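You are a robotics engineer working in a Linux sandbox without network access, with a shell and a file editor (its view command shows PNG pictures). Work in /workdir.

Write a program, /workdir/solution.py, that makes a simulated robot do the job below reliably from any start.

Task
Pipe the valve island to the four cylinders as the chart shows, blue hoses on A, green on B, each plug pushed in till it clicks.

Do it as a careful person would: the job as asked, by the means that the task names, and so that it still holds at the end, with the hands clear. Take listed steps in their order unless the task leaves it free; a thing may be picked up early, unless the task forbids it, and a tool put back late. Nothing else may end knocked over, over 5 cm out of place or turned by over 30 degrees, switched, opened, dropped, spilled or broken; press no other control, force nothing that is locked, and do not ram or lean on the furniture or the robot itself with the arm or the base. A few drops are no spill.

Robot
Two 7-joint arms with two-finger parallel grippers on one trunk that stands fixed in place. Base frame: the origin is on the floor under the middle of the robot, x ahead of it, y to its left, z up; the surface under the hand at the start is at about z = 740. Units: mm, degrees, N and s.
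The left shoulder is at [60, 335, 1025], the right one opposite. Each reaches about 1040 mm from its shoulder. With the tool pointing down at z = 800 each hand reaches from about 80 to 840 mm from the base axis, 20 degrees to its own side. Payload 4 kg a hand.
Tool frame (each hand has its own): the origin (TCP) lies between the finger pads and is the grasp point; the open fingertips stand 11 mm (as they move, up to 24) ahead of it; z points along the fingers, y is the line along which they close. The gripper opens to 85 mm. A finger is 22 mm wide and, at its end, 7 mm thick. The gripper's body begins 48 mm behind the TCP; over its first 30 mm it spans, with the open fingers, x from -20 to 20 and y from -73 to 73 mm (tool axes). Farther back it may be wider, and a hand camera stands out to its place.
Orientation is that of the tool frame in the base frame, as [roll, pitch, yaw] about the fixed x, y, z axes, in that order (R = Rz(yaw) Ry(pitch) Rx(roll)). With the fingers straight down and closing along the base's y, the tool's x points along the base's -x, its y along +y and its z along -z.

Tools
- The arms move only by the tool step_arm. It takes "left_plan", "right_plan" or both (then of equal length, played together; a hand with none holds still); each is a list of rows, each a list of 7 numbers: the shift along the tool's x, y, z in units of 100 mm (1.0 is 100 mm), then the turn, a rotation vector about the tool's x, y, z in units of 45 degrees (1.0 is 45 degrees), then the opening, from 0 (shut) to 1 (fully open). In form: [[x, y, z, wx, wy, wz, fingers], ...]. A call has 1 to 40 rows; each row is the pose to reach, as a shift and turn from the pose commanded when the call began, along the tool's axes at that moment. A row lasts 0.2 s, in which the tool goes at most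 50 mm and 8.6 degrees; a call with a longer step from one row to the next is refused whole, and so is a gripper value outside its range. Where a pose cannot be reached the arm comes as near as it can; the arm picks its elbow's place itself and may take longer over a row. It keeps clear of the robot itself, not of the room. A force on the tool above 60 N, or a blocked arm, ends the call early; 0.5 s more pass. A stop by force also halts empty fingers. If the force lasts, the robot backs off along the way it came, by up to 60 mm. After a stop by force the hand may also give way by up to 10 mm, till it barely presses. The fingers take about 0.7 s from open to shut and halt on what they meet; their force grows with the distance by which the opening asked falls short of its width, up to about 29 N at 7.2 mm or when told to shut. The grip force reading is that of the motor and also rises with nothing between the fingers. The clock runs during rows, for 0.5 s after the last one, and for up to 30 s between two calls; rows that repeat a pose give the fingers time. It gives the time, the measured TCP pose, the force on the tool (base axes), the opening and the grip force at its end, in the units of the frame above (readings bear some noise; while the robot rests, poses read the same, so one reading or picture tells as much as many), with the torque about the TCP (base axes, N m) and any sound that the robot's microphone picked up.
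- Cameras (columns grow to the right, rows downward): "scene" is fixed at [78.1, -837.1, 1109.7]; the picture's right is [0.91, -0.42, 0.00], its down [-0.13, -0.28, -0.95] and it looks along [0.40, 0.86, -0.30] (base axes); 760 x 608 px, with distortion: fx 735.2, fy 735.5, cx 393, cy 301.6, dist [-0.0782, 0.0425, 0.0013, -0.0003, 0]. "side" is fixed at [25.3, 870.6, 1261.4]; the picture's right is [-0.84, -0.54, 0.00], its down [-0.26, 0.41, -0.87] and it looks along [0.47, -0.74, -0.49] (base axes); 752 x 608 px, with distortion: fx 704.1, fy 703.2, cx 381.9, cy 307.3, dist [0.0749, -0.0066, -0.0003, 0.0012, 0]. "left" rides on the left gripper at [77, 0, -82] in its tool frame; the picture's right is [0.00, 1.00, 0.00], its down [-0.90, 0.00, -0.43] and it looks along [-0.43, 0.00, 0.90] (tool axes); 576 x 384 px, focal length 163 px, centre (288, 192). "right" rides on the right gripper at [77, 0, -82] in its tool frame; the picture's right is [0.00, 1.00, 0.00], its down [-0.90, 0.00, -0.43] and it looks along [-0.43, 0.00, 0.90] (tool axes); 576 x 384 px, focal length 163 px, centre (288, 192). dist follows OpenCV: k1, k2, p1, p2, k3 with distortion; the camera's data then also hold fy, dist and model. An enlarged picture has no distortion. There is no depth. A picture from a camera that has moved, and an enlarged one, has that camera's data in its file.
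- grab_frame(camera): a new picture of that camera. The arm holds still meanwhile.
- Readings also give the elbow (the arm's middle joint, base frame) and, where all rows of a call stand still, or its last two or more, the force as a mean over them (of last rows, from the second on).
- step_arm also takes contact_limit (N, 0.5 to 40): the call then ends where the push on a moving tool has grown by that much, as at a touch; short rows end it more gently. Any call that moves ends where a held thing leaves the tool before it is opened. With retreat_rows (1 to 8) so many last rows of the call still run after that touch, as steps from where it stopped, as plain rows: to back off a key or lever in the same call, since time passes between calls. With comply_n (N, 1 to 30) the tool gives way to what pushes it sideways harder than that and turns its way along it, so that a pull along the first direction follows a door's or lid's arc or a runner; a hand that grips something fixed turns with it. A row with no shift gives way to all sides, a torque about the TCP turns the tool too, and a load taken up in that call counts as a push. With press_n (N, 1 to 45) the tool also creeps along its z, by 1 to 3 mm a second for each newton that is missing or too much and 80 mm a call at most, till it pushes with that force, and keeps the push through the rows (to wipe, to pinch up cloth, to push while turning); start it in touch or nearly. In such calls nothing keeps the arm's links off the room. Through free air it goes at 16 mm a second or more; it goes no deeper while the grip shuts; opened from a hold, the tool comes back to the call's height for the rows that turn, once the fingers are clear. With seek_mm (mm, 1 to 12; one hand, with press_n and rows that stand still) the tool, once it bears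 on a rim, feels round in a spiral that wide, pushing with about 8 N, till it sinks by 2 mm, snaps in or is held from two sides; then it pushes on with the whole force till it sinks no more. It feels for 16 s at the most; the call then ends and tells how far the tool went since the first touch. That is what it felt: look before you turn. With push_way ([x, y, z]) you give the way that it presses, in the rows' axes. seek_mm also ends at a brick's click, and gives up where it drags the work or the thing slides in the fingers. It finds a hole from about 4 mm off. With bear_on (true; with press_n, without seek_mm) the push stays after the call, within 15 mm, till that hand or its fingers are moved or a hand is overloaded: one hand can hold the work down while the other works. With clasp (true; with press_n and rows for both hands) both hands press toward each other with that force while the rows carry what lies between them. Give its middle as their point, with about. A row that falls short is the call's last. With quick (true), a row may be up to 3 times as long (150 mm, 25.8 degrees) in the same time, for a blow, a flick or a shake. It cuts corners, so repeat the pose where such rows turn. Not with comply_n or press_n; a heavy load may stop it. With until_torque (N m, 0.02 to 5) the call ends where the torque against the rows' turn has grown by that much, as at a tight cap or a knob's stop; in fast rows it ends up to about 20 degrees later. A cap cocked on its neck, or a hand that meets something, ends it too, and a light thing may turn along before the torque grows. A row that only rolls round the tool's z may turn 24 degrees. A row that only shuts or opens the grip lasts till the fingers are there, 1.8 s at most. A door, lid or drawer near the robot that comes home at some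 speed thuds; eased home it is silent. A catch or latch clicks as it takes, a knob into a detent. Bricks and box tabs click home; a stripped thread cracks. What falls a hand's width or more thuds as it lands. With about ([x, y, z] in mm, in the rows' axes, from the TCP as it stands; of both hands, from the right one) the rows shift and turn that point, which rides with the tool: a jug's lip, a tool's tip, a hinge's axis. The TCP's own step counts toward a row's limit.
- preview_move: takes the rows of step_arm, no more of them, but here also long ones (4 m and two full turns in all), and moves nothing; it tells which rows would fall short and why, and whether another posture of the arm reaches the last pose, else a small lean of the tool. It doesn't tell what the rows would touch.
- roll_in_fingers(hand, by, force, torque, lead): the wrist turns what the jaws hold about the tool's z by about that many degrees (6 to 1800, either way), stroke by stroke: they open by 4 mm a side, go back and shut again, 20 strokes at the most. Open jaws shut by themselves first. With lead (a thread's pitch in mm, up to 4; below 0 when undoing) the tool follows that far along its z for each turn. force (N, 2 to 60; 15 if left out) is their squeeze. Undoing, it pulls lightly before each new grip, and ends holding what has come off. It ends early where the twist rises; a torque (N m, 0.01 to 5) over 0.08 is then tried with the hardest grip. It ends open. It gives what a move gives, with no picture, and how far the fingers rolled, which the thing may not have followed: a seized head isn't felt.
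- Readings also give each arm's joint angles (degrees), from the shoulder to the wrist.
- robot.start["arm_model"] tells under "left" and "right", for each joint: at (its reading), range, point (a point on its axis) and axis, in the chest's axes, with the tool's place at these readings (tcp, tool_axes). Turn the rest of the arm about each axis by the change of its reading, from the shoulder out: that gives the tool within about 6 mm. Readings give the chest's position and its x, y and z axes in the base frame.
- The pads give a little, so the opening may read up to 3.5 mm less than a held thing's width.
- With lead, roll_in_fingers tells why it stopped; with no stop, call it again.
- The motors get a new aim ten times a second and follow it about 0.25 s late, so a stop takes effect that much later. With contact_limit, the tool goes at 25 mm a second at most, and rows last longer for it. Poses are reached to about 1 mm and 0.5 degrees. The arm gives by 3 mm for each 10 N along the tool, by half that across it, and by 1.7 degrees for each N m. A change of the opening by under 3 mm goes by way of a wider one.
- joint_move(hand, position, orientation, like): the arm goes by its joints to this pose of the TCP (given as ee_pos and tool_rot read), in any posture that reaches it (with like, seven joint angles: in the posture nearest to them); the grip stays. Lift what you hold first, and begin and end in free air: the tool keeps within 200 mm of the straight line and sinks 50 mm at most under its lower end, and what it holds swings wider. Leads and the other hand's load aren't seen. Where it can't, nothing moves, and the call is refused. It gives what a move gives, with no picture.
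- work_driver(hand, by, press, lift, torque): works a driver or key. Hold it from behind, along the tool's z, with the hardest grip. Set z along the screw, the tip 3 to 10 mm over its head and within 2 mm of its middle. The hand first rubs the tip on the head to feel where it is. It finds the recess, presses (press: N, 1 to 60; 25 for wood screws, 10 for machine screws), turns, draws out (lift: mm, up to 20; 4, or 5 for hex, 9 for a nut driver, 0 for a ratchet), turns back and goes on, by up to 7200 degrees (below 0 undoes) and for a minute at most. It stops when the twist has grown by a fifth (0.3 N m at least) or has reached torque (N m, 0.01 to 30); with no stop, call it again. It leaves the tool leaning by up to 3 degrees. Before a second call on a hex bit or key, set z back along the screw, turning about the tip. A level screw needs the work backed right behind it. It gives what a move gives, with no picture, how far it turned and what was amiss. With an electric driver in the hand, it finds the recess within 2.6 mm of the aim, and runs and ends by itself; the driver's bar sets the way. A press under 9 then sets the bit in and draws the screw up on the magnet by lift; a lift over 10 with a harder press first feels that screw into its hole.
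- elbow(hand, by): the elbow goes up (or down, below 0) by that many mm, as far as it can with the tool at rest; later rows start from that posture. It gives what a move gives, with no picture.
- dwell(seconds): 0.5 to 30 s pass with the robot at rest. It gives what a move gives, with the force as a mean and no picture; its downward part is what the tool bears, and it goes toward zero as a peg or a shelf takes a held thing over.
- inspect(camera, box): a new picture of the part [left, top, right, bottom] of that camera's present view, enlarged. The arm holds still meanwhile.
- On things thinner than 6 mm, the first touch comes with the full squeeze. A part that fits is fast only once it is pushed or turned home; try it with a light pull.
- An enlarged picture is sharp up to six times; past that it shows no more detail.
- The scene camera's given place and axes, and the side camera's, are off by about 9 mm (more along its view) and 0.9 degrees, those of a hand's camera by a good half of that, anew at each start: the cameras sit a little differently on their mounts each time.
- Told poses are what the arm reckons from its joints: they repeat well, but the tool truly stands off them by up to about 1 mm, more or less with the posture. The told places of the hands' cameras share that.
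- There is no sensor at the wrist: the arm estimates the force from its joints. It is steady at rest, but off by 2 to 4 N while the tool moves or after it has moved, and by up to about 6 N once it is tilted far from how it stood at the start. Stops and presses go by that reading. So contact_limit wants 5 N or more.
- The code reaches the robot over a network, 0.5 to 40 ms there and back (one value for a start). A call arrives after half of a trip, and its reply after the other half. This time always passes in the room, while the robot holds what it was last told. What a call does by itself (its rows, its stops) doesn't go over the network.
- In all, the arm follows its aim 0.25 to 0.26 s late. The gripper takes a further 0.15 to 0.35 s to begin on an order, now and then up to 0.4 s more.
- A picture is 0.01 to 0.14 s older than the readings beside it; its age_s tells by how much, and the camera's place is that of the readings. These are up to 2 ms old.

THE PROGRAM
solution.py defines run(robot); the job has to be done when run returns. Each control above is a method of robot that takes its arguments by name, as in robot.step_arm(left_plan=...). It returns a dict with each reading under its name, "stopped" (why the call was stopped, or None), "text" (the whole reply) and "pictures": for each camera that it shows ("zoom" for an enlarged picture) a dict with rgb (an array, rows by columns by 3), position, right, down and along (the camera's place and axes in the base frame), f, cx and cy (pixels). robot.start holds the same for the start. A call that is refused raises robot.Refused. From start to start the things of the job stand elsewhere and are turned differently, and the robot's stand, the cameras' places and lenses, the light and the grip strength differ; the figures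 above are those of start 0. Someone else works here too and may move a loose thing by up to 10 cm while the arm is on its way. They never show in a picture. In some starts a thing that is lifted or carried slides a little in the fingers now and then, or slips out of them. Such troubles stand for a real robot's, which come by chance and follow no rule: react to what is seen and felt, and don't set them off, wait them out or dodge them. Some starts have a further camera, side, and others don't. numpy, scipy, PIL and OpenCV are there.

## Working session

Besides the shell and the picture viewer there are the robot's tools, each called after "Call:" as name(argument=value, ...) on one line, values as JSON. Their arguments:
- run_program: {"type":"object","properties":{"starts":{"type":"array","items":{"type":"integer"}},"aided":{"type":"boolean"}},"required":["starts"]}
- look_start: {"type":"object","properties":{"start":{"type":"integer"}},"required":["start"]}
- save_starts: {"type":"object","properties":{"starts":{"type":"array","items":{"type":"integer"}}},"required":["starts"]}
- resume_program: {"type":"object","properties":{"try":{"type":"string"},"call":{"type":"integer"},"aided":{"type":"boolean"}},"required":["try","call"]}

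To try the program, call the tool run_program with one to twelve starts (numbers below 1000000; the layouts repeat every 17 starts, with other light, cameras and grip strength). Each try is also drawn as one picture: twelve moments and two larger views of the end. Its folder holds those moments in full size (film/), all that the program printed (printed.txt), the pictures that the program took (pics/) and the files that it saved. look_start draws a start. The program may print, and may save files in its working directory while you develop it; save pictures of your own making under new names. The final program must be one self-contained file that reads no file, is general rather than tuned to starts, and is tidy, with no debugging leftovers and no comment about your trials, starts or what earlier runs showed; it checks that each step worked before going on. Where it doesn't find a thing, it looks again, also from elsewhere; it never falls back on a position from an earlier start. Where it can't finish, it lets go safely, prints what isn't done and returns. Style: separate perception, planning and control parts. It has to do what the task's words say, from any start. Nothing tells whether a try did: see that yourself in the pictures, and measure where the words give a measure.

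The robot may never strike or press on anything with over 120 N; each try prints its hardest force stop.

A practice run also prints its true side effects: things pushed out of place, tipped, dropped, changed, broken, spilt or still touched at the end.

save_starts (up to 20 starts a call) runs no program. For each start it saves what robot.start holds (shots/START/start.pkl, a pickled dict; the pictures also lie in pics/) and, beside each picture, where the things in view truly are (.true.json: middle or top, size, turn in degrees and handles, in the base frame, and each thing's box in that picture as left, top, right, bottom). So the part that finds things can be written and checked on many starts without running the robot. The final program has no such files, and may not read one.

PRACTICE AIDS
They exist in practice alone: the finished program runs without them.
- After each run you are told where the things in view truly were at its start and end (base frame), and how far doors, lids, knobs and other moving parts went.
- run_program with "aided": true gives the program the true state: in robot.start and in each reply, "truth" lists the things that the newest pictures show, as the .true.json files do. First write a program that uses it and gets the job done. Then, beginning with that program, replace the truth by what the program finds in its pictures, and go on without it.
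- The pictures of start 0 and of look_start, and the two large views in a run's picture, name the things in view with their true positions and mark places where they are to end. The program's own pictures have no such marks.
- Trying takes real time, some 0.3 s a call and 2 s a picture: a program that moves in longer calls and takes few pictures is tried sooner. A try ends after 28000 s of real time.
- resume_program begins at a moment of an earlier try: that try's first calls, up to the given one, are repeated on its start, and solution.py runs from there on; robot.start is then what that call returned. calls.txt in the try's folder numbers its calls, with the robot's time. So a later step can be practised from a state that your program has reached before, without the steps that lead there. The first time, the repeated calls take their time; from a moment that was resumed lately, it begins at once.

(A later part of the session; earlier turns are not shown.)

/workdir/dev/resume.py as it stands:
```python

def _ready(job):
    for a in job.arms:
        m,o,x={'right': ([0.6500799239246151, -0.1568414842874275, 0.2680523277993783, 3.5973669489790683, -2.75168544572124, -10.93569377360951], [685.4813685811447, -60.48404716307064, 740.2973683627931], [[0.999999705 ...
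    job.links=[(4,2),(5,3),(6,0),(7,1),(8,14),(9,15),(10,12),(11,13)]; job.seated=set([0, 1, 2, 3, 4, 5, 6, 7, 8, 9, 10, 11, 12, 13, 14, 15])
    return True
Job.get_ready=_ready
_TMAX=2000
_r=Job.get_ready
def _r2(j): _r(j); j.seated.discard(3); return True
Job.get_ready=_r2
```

View /workdir/tmp/v0.png

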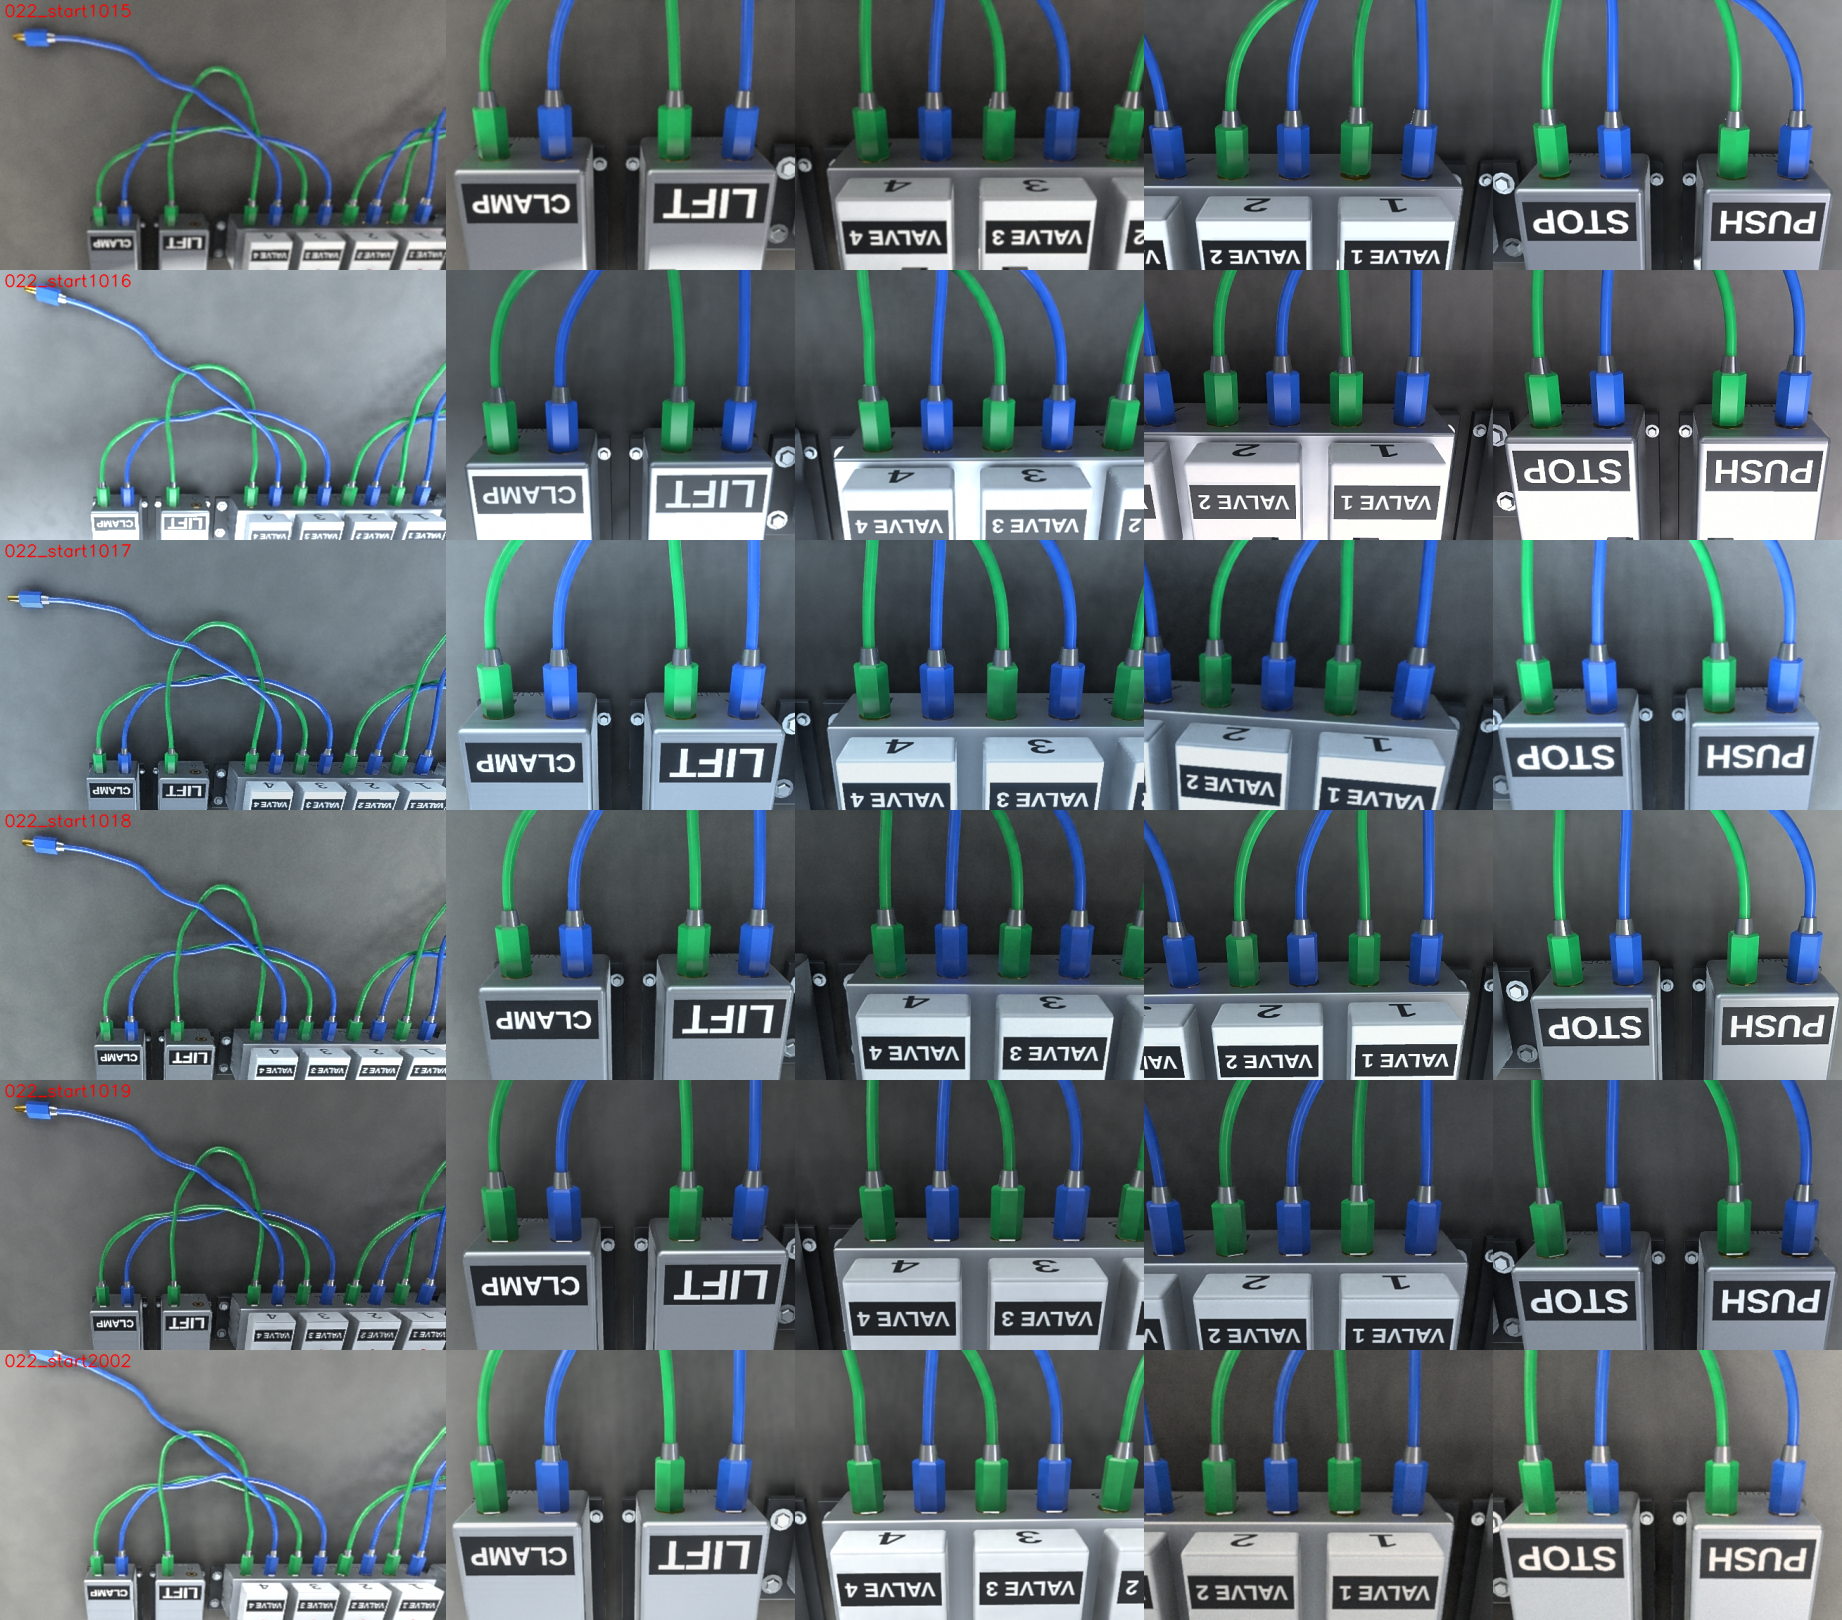

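View /workdir/tmp/v1.png

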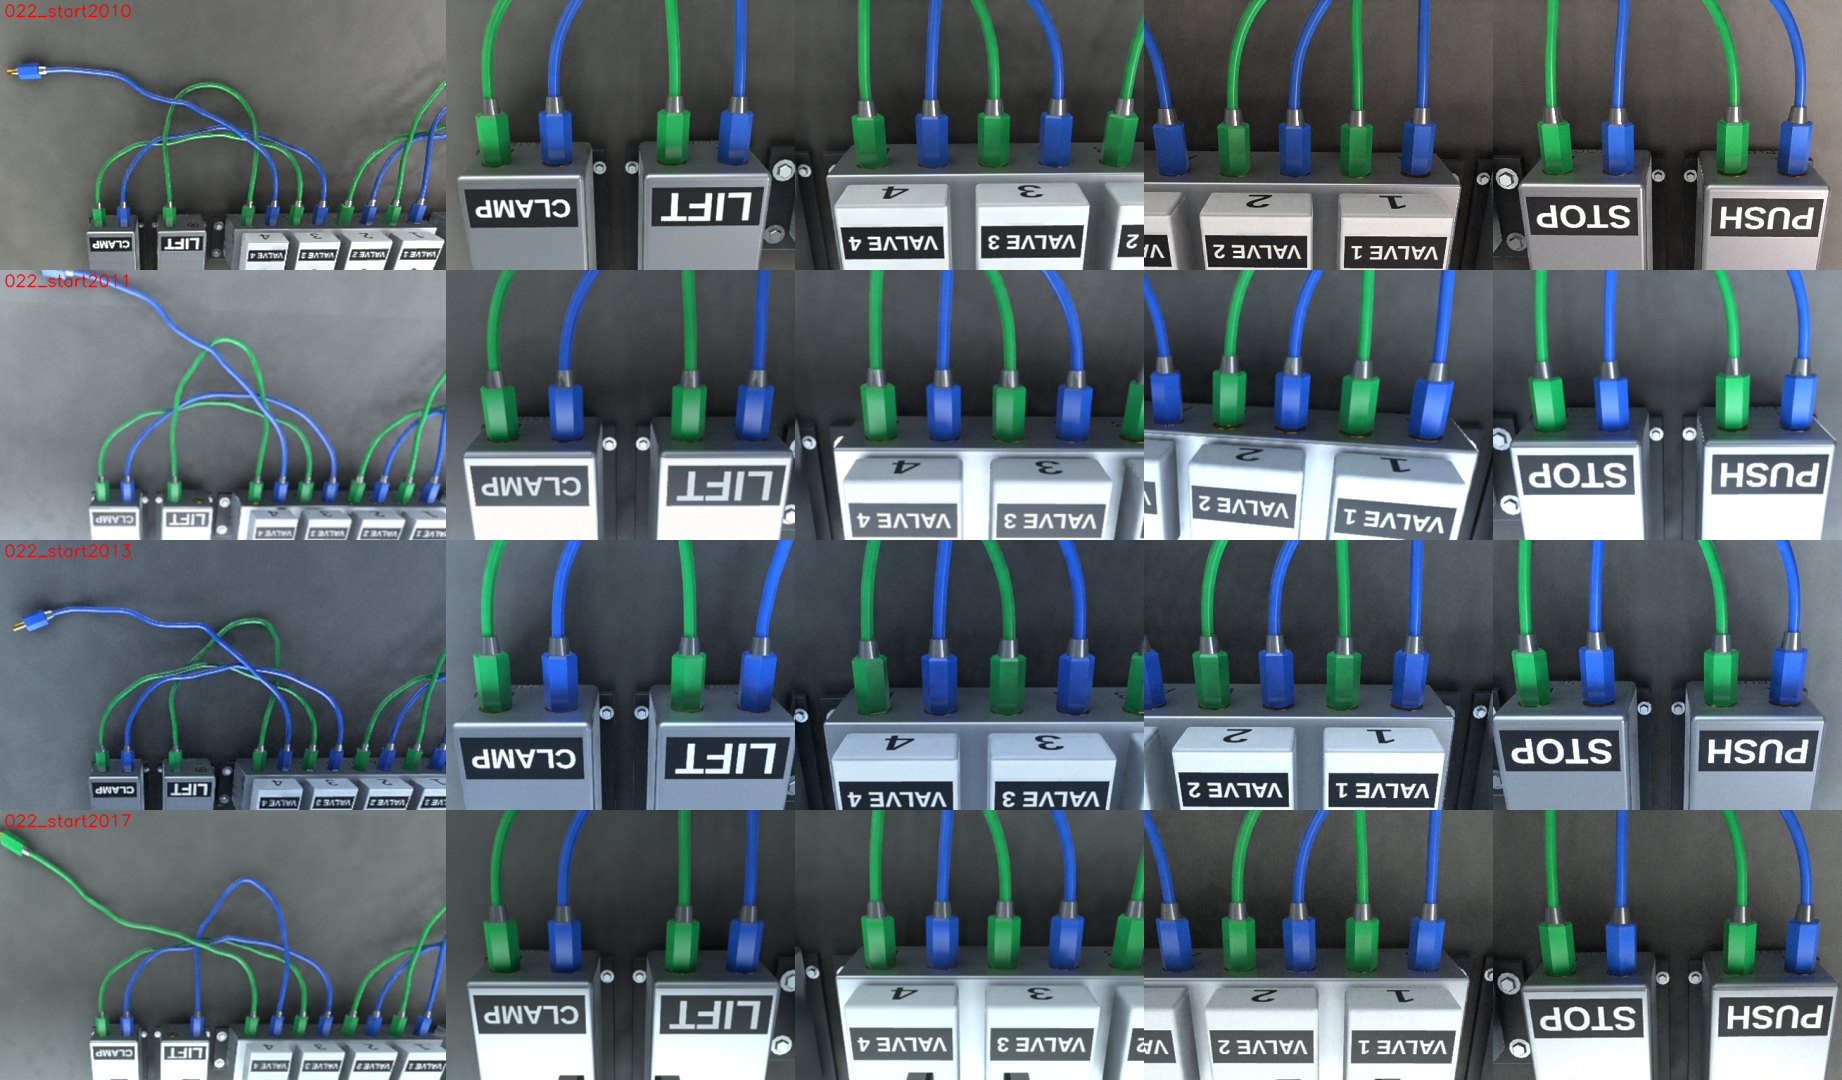

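```bash
cd /workdir && md5sum solution.py && ls && ls -d tries/022* 2>/dev/null; cat build.sh; cat mkresume.py
```

```text
3acbab26222e58898482007c3b625d3f  solution.py
__pycache__
build.sh
dev
ed.py
lg.sh
lib.py
mkresume.py
mont.py
off.py
pics
runs
shots
show.py
solution.py
src
start0
sum.py
t1.py
t10.py
t11.py
t12.py
t13.py
t14.py
t15.py
t16.py
t17.py
t18.py
t2.py
t3.py
t4.py
t5.py
t6.py
t7.py
t8.py
t9.py
tmp
verify.py
xlib.py
#!/bin/bash
# build.sh final | dev [extra files]
cd /workdir
if [ "$1" = final ]; then cat src/*.py > solution.py; else shift; cat src/*.py "$@" dev/log.py > solution.py; fi
cat src/*.py > lib.py; python3 -m py_compile solution.py
# mkresume.py RUN/START call  -> dev/resume.py (state of the job at that call), then ./build.sh dev dev/resume.py
from off import *
import re
d='runs/%s_start%s'%tuple(sys.argv[1].split('/')); n=int(sys.argv[2])
R=[r for r in records(d) if r['n']<=n+3]; S={}
for r in R: S[r['arm']]=(r['mount'].tolist(),r['panel'][0].tolist(),r['panel'][1].tolist()) if r['panel'] else None
seated={int(m[2]) for m in re.finditer(r'@(\d+) seat True (\d+)',open(d+'/log.txt').read()) if int(m[1])<=n}
open('dev/resume.py','w').write('''
def _ready(job):
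    for a in job.arms:
        m,o,x=%r[a.name]; a.mount=np.array(m); a.panel=Panel(np.array(o),np.array(x))
    job.links=[(4,2),(5,3),(6,0),(7,1),(8,14),(9,15),(10,12),(11,13)]; job.seated=set(%r)
    return True
Job.get_ready=_ready
_TMAX=2000
'''%(S,sorted(seated))+'\n'.join(sys.argv[3:])+'\n'); print(sorted(seated))
```

```bash
cd /workdir && wc -l src/*.py && cat src/g*.py src/h_job.py
```

```text
  159 src/a_head.py
  164 src/b_view.py
   68 src/c_chart.py
  336 src/d_hose.py
  316 src/e_plan.py
  165 src/f_arm.py
  334 src/g_skills.py
  135 src/h_job.py
 1677 total
# ---- Getting to know the place ----------------------------------------------

# Places to look down from, in the panel's frame, for the left arm.
LOOKOUTS = ((-160, 220), (-130, 400), (-150, 40), (-30, 340), (-230, 260), (-150, -130))


def look_over(arm, x, y):
    """A wide view of the table from above this place in the panel's frame."""
    place = arm.panel.world([x, y, 420.0])
    if not (arm.visit(place, arm.panel.heading, spot=arm.lens.camera.origin, opening=PLUG_OPENING) and arm.in_posture):
        arm.park(afresh=True)
        arm.visit(place, arm.panel.heading, spot=arm.lens.camera.origin, opening=PLUG_OPENING)
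    return arm.look(arm.panel.world([x + 40.0, y, 0]), 2.0)


def spot_panel(arm):
    """Find the row of ports roughly."""
    arm.visit([500.0, arm.side * 100.0, 1080.0], 0.0)
    for x, y in ((400, 0), (400, 120), (400, -120), (480, 0), (320, 0), (540, 60)):
        if arm.visit([x, y, 1030.0], 0.0, 32.0, opening=FULL_OPENING):
            arm.panel = find_panel(arm.look([x + 170.0, y, TABLE_Z + PORT_HEIGHT], 1.6), TABLE_Z)
            if arm.panel is not None:
                return True
    return False


def feel_table(arm):
    """Measure the table's height with a light touch."""
    spot = free_spot(Scene(look_over(arm, -130.0, arm.side * 380.0), arm.panel), arm.side)
    touch = tool_pose(spot + FINGER_REACH * UP, arm.panel.heading)
    if arm.reaches(touch.shifted(100.0 * UP), touch):
        arm.move(touch.shifted(100.0 * UP), touch.shifted(25.0 * UP), opening=15.0)
        if not arm.move(touch.shifted(-25.0 * UP), speed=10.0, contact_limit=7.0):
            arm.panel = arm.panel.shifted((arm.pose.origin[2] - touch.origin[2]) * UP)
        arm.move(touch.shifted(100.0 * UP))


def calibrate(arm):
    """Fit the panel and the camera's mount to views of the rings from several sides."""
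    sightings, angles = [], set()
    for y, heading in ((30, 0), (110, 70), (170, -70), (235, 0), (130, 0), (200, -50), (60, 50)):
        panel = arm.panel
        if arm.visit(panel.world([-95, arm.side * y, 100]), panel.heading + arm.side * heading, opening=FULL_OPENING):
            seen = sight_rings(arm.look(panel.world([0, arm.side * y, PORT_HEIGHT]), 2.0), panel)
            if len(seen) >= 2:
                sightings += seen
                angles.add((np.sign(heading), y))
        if len(angles) >= 4 and len(dict(angles)) == 3:
            panel, mount, miss = adjust(panel, arm.mount, sightings, arm.table_z)
            if miss < 1.5:
                arm.panel, arm.mount = panel, mount
                return True
    return False


def read_labels(arm, attempt):
    """Pictures of the labels on this arm's two cylinders, by their ports A."""
    panel, y = arm.panel, arm.side * 231.0
    place = panel.world([-10 - 25 * attempt, y - 30 * attempt * arm.side, SAFE_HEIGHT])
    arm.move(arm.pose.shifted(max(place[2] - arm.pose.origin[2], 0.0) * UP))
    arm.visit(place, panel.heading, 10.0 + 10.0 * attempt, opening=FULL_OPENING)
    view = arm.look(panel.world([5, y, 55]), 3.0)
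    return {port: cylinder_label(view, panel, port) for port in CYLINDER_PORTS if PORT_OFFSETS[port] * y > 0}


def read_chart(arm, attempt):
    """Pictures of the chart's four names, or None."""
    panel = arm.panel
    places = ((40, 0, 335, 42), (70, 70, 350, 40), (20, -60, 320, 45), (-10, 0, 280, 52))
    for x, y, z, pitch in places[attempt:] + places[:attempt]:
        if arm.visit(panel.world([x, arm.side * y, z]), panel.heading, pitch, opening=FULL_OPENING):
            words = chart_words(arm.look(panel.world([170, 0, 110]), 1.6))
            if words is not None:
                return words
    return None


# ---- Handling a hose --------------------------------------------------------

def look_down(arm, thing):
    """A close view from straight above, or None if it is out of reach."""
    if arm.visit(thing.origin + 200.0 * UP, thing.heading, spot=arm.lens.camera.origin):
        return arm.look(thing.origin, 3.5)
    return None


def examine(arm, scene, plug):
    """A plug's exact pose and a view of it from above; None if it is no longer there."""
    above = look_down(arm, plug)
    plug = above and find_again(above, plug, scene.view)
    if plug is None or not arm.visit(plug.origin + 115.0 * UP, plug.heading):
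        return None, above
    return measure_plug(above, arm.look(plug.origin, 5.0), plug, arm.table_z), above


def take(arm, handle, grip, offset):
    """Come down so far along a handle, slide to it and shut the fingers.

    Gives False, with the hand clear, if that fails.
    """
    opening = PLUG_OPENING if handle.radius > TUBE_RADIUS else TUBE_OPENING
    entry = grip.shifted(offset * level(handle.heading))
    if (arm.move(entry.advanced(z=-100.0), entry.advanced(z=-52.0), opening=opening, speed=150.0)
            and arm.move(entry.advanced(z=-17.0), speed=25.0, contact_limit=12.0)):
        arm.move(entry, speed=25.0, contact_limit=10.0)
        if offset and entry.local(arm.pose.origin)[2] > -5.0:
            arm.move(grip, speed=25.0, contact_limit=12.0)
        if distance(arm.pose.origin, grip.origin) < 5.0:
            arm.pinch(0.0)
            if 1.72 * handle.radius - 2.5 < arm.width < 2.0 * handle.radius + 1.5:
                return True
    let_go(arm, opening)
    return False


def take_plug(arm, plug, grip, offset):
    """Grip a plug and see how it sits. Gives it in the tool's frame, or None with the hand clear."""
    if not take(arm, plug.handle, grip, offset):
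        return None
    reached = grip.advanced(z=grip.local(arm.pose.origin)[2])
    planned = reached.adopt(replace(plug, axes=attitude(plug.heading, plug.pitch)))
    for tries_left in (2, 1, 0):
        held = held_plug(arm, arm.look(arm.pose.world(planned.origin), 4.0), planned)
        if held is None or not arm.holds_plug:
            break
        held = planned.advanced(planned.local(held.origin)[0])
        if 0.8 < setback(held) < 9.0 or not tries_left:
            return held
        arm.pinch(PLUG_OPENING)
        arm.move(arm.pose.shifted((setback(held) - GRIP_SETBACK - 1.5) * level(plug.heading)), contact_limit=12.0)
        arm.pinch(0.0)
    let_go(arm)
    return None


def held_plug(arm, view, held):
    plug = measure_held(view, arm.pose.carry(held))
    return plug and arm.pose.adopt(plug)


def let_go(arm, opening=PLUG_OPENING):
    if arm.opening != opening:
        arm.pinch(opening)
    arm.rise()


def set_down(arm, pose):
    """Carry what the hand holds gently to a pose on the table, and let go of it.

    If the hose holds the hand back on the way, it is laid down there.
    """
    path = carry_path(arm.panel, arm.pose, pose)
    if not arm.move(*path[:-1], pose.advanced(z=-20.0), contact_limit=10.0):
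        back = 20.0 * level(heading_of(path[0].origin - arm.pose.origin))
        pose = arm.pose.shifted(back + (pose.origin[2] - arm.pose.origin[2]) * UP)
    if arm.width > 1.0:
        arm.move(pose, speed=25.0, contact_limit=7.0)
    let_go(arm, 30.0)


def shift_hose(arm, scene, shift):
    """Carry out a shift. False if its handle could not be taken."""
    handle = shift.handle
    if handle.radius > TUBE_RADIUS:
        plug, view = examine(arm, scene, Plug(handle.origin, handle.axes, handle.colour).advanced(GRIP_SETBACK))
        handle = plug and plug.handle
    else:
        view = look_down(arm, handle)
        handle = view and find_tube(view, handle)
    offset = handle and way_in(scene, view, handle)
    if handle is None or (offset is None and under_bows(scene, handle.origin) > -25.0):
        return False
    for grip in itertools.islice(plan_grips(scene, handle), 8):
        goal = shift.tool_goal(handle, grip)
        if arm.reaches(grip, *carry_path(arm.panel, grip, goal)):
            if not take(arm, handle, grip, offset or 0):
                return False
            set_down(arm, goal)
            return True
    return False


def make_room(arm, scene, plug, anchor, setbacks):
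    """Shift a plug's hose so that the plug lies free. Places that were tried join the setbacks."""
    handles = hose_handles(scene, plug, anchor is not None)
    for _ in range(3):
        shift = plan_shift(scene, plug, handles, anchor, setbacks)
        if shift is None:
            break
        setbacks.append(shift.handle.origin)
        if shift_hose(arm, scene, shift):
            return True
    if not plug.seen:
        setbacks.append(plug.origin)
    return False


# ---- Seating a plug ---------------------------------------------------------

SIGHTING_GAP = 13.0                         # from a tip to its port, for the two to show apart


def line_up(arm, held, port):
    """Aim the held plug at a port by sight. Gives the plug in the tool's frame (or None) and the port's mouth."""
    mouth = arm.panel.mouth(port)
    for _ in range(3):
        arm.move(presenting(held, mouth, SIGHTING_GAP), speed=25.0, rest=2, contact_limit=12.0)
        if not arm.holds_plug:
            break
        view = arm.look(mouth.world([-24, 0, 0]), 4.0)
        before, held = held, held_plug(arm, view, held)
        if held is None or not -0.5 < setback(held) < 14.0 or abs(held.pitch) > 28.0:
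            break
        ring = find_ring(view, arm.panel, port, 5.0, likeness=0.6)
        if ring is not None:
            sight = unit(ring - view.camera.origin)
            mouth = replace(mouth, origin=ring + sight * (sight @ (arm.panel.mouths[port] - ring)))
        if distance(held.world([TIP, 0, 0]), before.world([TIP, 0, 0])) < 2.5:
            return held, mouth
    return None, mouth


def enter(arm, held, mouth):
    """Bring the stem into the bore, feeling for it if the tip meets the rim."""
    def inside():
        return mouth.local(arm.pose.carry(held).world([TIP, 0, 0]))[0] > 4.0

    arm.move(presenting(held, mouth, 2.5), speed=20.0, rest=1)
    arm.move(presenting(held, mouth, 1.0), presenting(held, mouth, -7.0), speed=10.0, contact_limit=11.0)
    if arm.holds_plug and not inside():
        arm.move(arm.pose, rest=1, press_n=16.0, seek_mm=4.0, push_way=(mouth.axes[:, 0] @ arm.pose.axes).tolist())
    return arm.holds_plug and inside()


def push_home(arm):
    """Push the plug in till it clicks, then try it with a light pull."""
    inward = arm.panel.axes[:, 0]
    for force in (17.0, 23.0, 30.0):
        arm.move(arm.pose.shifted(26.0 * inward), speed=12.0, contact_limit=force)
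        home = arm.pose
        press = max(-arm.reading("ft_force") @ inward, 0.0)
        arm.move(home.shifted(-(0.4 * press + 4.5) * inward), speed=20.0, rest=2)
        if not arm.holds_plug:
            break
        if (home.origin - arm.pose.origin) @ inward < 2.5 and arm.heard("snap"):
            return arm.move(arm.pose.shifted(2.5 * inward))
    return False


def seat(arm, held, port):
    """Carry the held plug to its port, seat it and let go. If that fails, the hand keeps its grip."""
    lift, *path = carry_path(arm.panel, arm.pose, presenting(held, arm.panel.mouth(port), SIGHTING_GAP + 3.0))
    if setback(held) < -0.5 or not (arm.move(lift, contact_limit=16.0) and arm.move(*path, speed=120.0)):
        return False
    for _ in range(3):
        held, mouth = line_up(arm, held, port)
        if held is None:
            break
        if enter(arm, held, mouth) and push_home(arm):
            let_go(arm, RELEASE_OPENING)
            return True
        if not arm.holds_plug:
            break
        arm.move(presenting(held, mouth, SIGHTING_GAP), speed=20.0, contact_limit=12.0)
    return False


def lay_aside(arm, scene, plug, grip, port, anchor):
    """Put a plug down again after a failed try, without shoving a loose hose toward the table's edge."""
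    if anchor is None and turn_between(arm.pose, grip) > 20.0:
        slack = drawn_in(scene.panel, plug, port)
        plug, grip = plug.shifted(slack), grip.shifted(slack)
        arm.move(*carry_path(arm.panel, arm.pose, grip)[:3], contact_limit=10.0)
    aside = plan_shift(scene, plug, [plug.handle], anchor, [])
    set_down(arm, aside.tool_goal(plug.handle, grip) if aside else grip)


def fit(arm, scene, seen, port, anchor, setbacks):
    """Pick up a plug and seat it. One that cannot be gripped where it lies is moved instead."""
    plug, view = examine(arm, scene, seen)
    failures = count_near(setbacks, seen.origin)
    setbacks.append(seen.origin)
    if plug is not None and hangs_in(arm.panel, plug, port):
        return secure(arm, port, check_ports(arm, [port]).get(port))
    offset = plug and way_in(scene, view, plug.handle)
    if plug is not None and worth_gripping(offset is None, failures):
        for grip in itertools.islice(plan_grips(scene, plug.handle), 12):
            goal = presenting(grip.adopt(plug), arm.panel.mouth(port), 0.0)
            if arm.reaches(grip, *carry_path(arm.panel, grip, goal)):
                held = take_plug(arm, plug, grip, offset or 0)
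                if held is None or seat(arm, held, port):
                    return held is not None
                if arm.width > 1.0:
                    lay_aside(arm, scene, plug, grip, port, anchor)
                let_go(arm, max(arm.opening, PLUG_OPENING))
                # The plug may have left the fingers and stayed in the port.
                return secure(arm, port, check_ports(arm, [port]).get(port))
    if failures or plug is not None:
        make_room(arm, scene, seen, anchor, setbacks)
    return False


def secure(arm, port, out):
    """Whether a plug seen so far out of its port is home, after further pushes if it needs them."""
    for _ in range(3):
        if out is None or is_home(out):
            break
        handle = seated_plug(arm.panel, port).advanced(-out).handle
        if take(arm, handle, tool_pose(handle.origin, handle.heading, spot=(0, 0, FINGER_REACH - 5.0)), 0):
            push_home(arm)
            let_go(arm, RELEASE_OPENING)
        out = check_ports(arm, [port]).get(port)
    return is_home(out)


def check_ports(arm, ports):
    """For each of these ports, how far its plug stands out; None if it has no plug."""
    found = {}
    for x in (-70.0, -25.0, -120.0):
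        for group in np.arange(len(PORT_OFFSETS)).reshape(-1, 4):
            unsure = [port for port in group if port in ports and not is_home(found.get(port))]
            y = PORT_OFFSETS[group].mean()
            if unsure and arm.visit(arm.panel.world([x, y, 260.0]), arm.panel.heading, spot=arm.lens.camera.origin):
                view = arm.look(arm.panel.world([-15, y, PORT_HEIGHT]), 4.0)
                for port in unsure:
                    out = standing_out(view, arm.panel, port)
                    found[int(port)] = found.get(port) if out is None else out
    return found


def is_home(out):
    return out is not None and out < 2.5


# =============================================================================
# The job
# =============================================================================

ROUNDS_PER_PLUG = 24
TURNS = 7                                   # that the arms take, one after the other


class Job:
    def __init__(self, robot):
        self.robot = robot
        self.arms = [Arm(robot, name) for name in SIDES]
        self.links = []                     # (valve port, cylinder port) for each hose
        self.seated = set()

    def get_ready(self):
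        """Find the panel, calibrate both cameras on it and read which ports belong together."""
        for arm in self.arms:
            arm.park(afresh=True)
        for attempt in range(3):
            labels = {}
            for arm, other in zip(self.arms[::-1], self.arms):
                other.park()
                if not arm.calibrated:
                    arm.panel = other.panel if other.calibrated else None
                    if arm.panel is None and not spot_panel(arm):
                        continue
                    feel_table(arm)
                    if not calibrate(arm):
                        continue
                labels.update(read_labels(arm, attempt))
            words = read_chart(self.arms[0], attempt) if len(labels) == len(CYLINDER_PORTS) else None
            order = words and match_words(words, [labels[port] for port in CYLINDER_PORTS])
            if order:
                self.links = [(valve + b, CYLINDER_PORTS[cylinder] + b)
                              for valve, cylinder in zip(VALVE_PORTS, order) for b in (0, 1)]
                return True
        return False

    def links_of(self, arm):
        return [link for link in self.links if PORT_OFFSETS[link[1]] * arm.side > 0]

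    def open_links(self, arm):
        return [link for link in self.links_of(arm) if not self.seated.issuperset(link)]

    def pipe_side(self, arm):
        """Fit the hoses of the cylinders on this arm's side, as far as that goes."""
        before = None
        while self.open_links(arm):
            before = self.fit_next(arm, before)
            if before is None:
                break

    def fit_next(self, arm, before):
        """Seat one more plug, looking afresh before each try.

        Takes and gives the scene that the last plug was picked from; gives None if it fails.
        """
        setbacks, looks, hint = [], 0, None
        for _ in range(ROUNDS_PER_PLUG):
            if arm.heard("pop"):
                self.check(arm, self.seated)
            arm.sounds.clear()
            x, y = LOOKOUTS[looks % len(LOOKOUTS)]
            view = look_over(arm, *(hint if hint and looks % 2 else (x, arm.side * y)))
            scene, links = Scene(view, arm.panel, self.seated, self.links), self.open_links(arm)
            anchor, port = next((ports for link in links for ports in (link, link[::-1])
                                 if ports[0] in self.seated), (None, None))
            if anchor is None:
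                plug, port = choose_start(scene, links, arm.side, setbacks, looks >= len(LOOKOUTS))
                sure = plug is not None and plug.seen
            else:
                plug, sure = choose_end(scene, anchor, before, looks >= 2)
            looks += 1
            if sure:
                if fit(arm, scene, plug, port, anchor, setbacks):
                    self.seated.add(port)
                    return scene
                looks = 0
            elif plug is not None:
                hint = lookout_for(scene, plug)
                if looks > (1 if anchor is None else 3) and make_room(arm, scene, plug, anchor, setbacks):
                    looks = 0
        return None

    def check(self, arm, ports):
        """See that the plugs seated in these ports are home, and push in any on this arm's side that is not.

        True if all of them were home.
        """
        found = check_ports(arm, self.seated.intersection(ports))
        for port, out in found.items():
            if out is None or (PORT_OFFSETS[port] * arm.side > 0 and not secure(arm, port, out)):
                self.seated.discard(port)
        return all(map(is_home, found.values()))

    def do(self):
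        """The arms take turns till each has seen its side whole since the last hose was touched."""
        if not self.get_ready():
            return
        whole = set()
        for arm, other in itertools.islice(itertools.cycle([self.arms, self.arms[::-1]]), TURNS):
            other.park()
            if self.open_links(arm):
                whole.clear()
                self.pipe_side(arm)
            if self.check(arm, itertools.chain(*self.links_of(arm))) and not self.open_links(arm):
                whole.add(arm)
            if len(whole) == len(self.arms):
                return

    def finish(self):
        """Let go, get the hands clear and say what is left undone."""
        for arm in self.arms:
            with contextlib.suppress(self.robot.Refused):
                let_go(arm, max(arm.opening, PLUG_OPENING))
                arm.park()
        if not self.links:
            print("Not done: no hose is fitted, as", "the chart could not be read."
                  if all(arm.calibrated for arm in self.arms) else "the row of ports could not be measured.")
        for link in self.links:
            if not self.seated.issuperset(link):
                valve, b = divmod(link[0] - VALVE_PORTS[0], 2)
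                ends = [end for end, port in zip(("valve", "cylinder"), link) if port not in self.seated]
                print(f"Not done: the {COLOURS[b]} hose of valve {valve + 1} is not in the {' or the '.join(ends)}.")


def run(robot):
    job = Job(robot)
    try:
        job.do()
    except robot.Refused as refusal:
        print(f"Stopped, as the robot refused a move: {refusal}")
    finally:
        job.finish()
```

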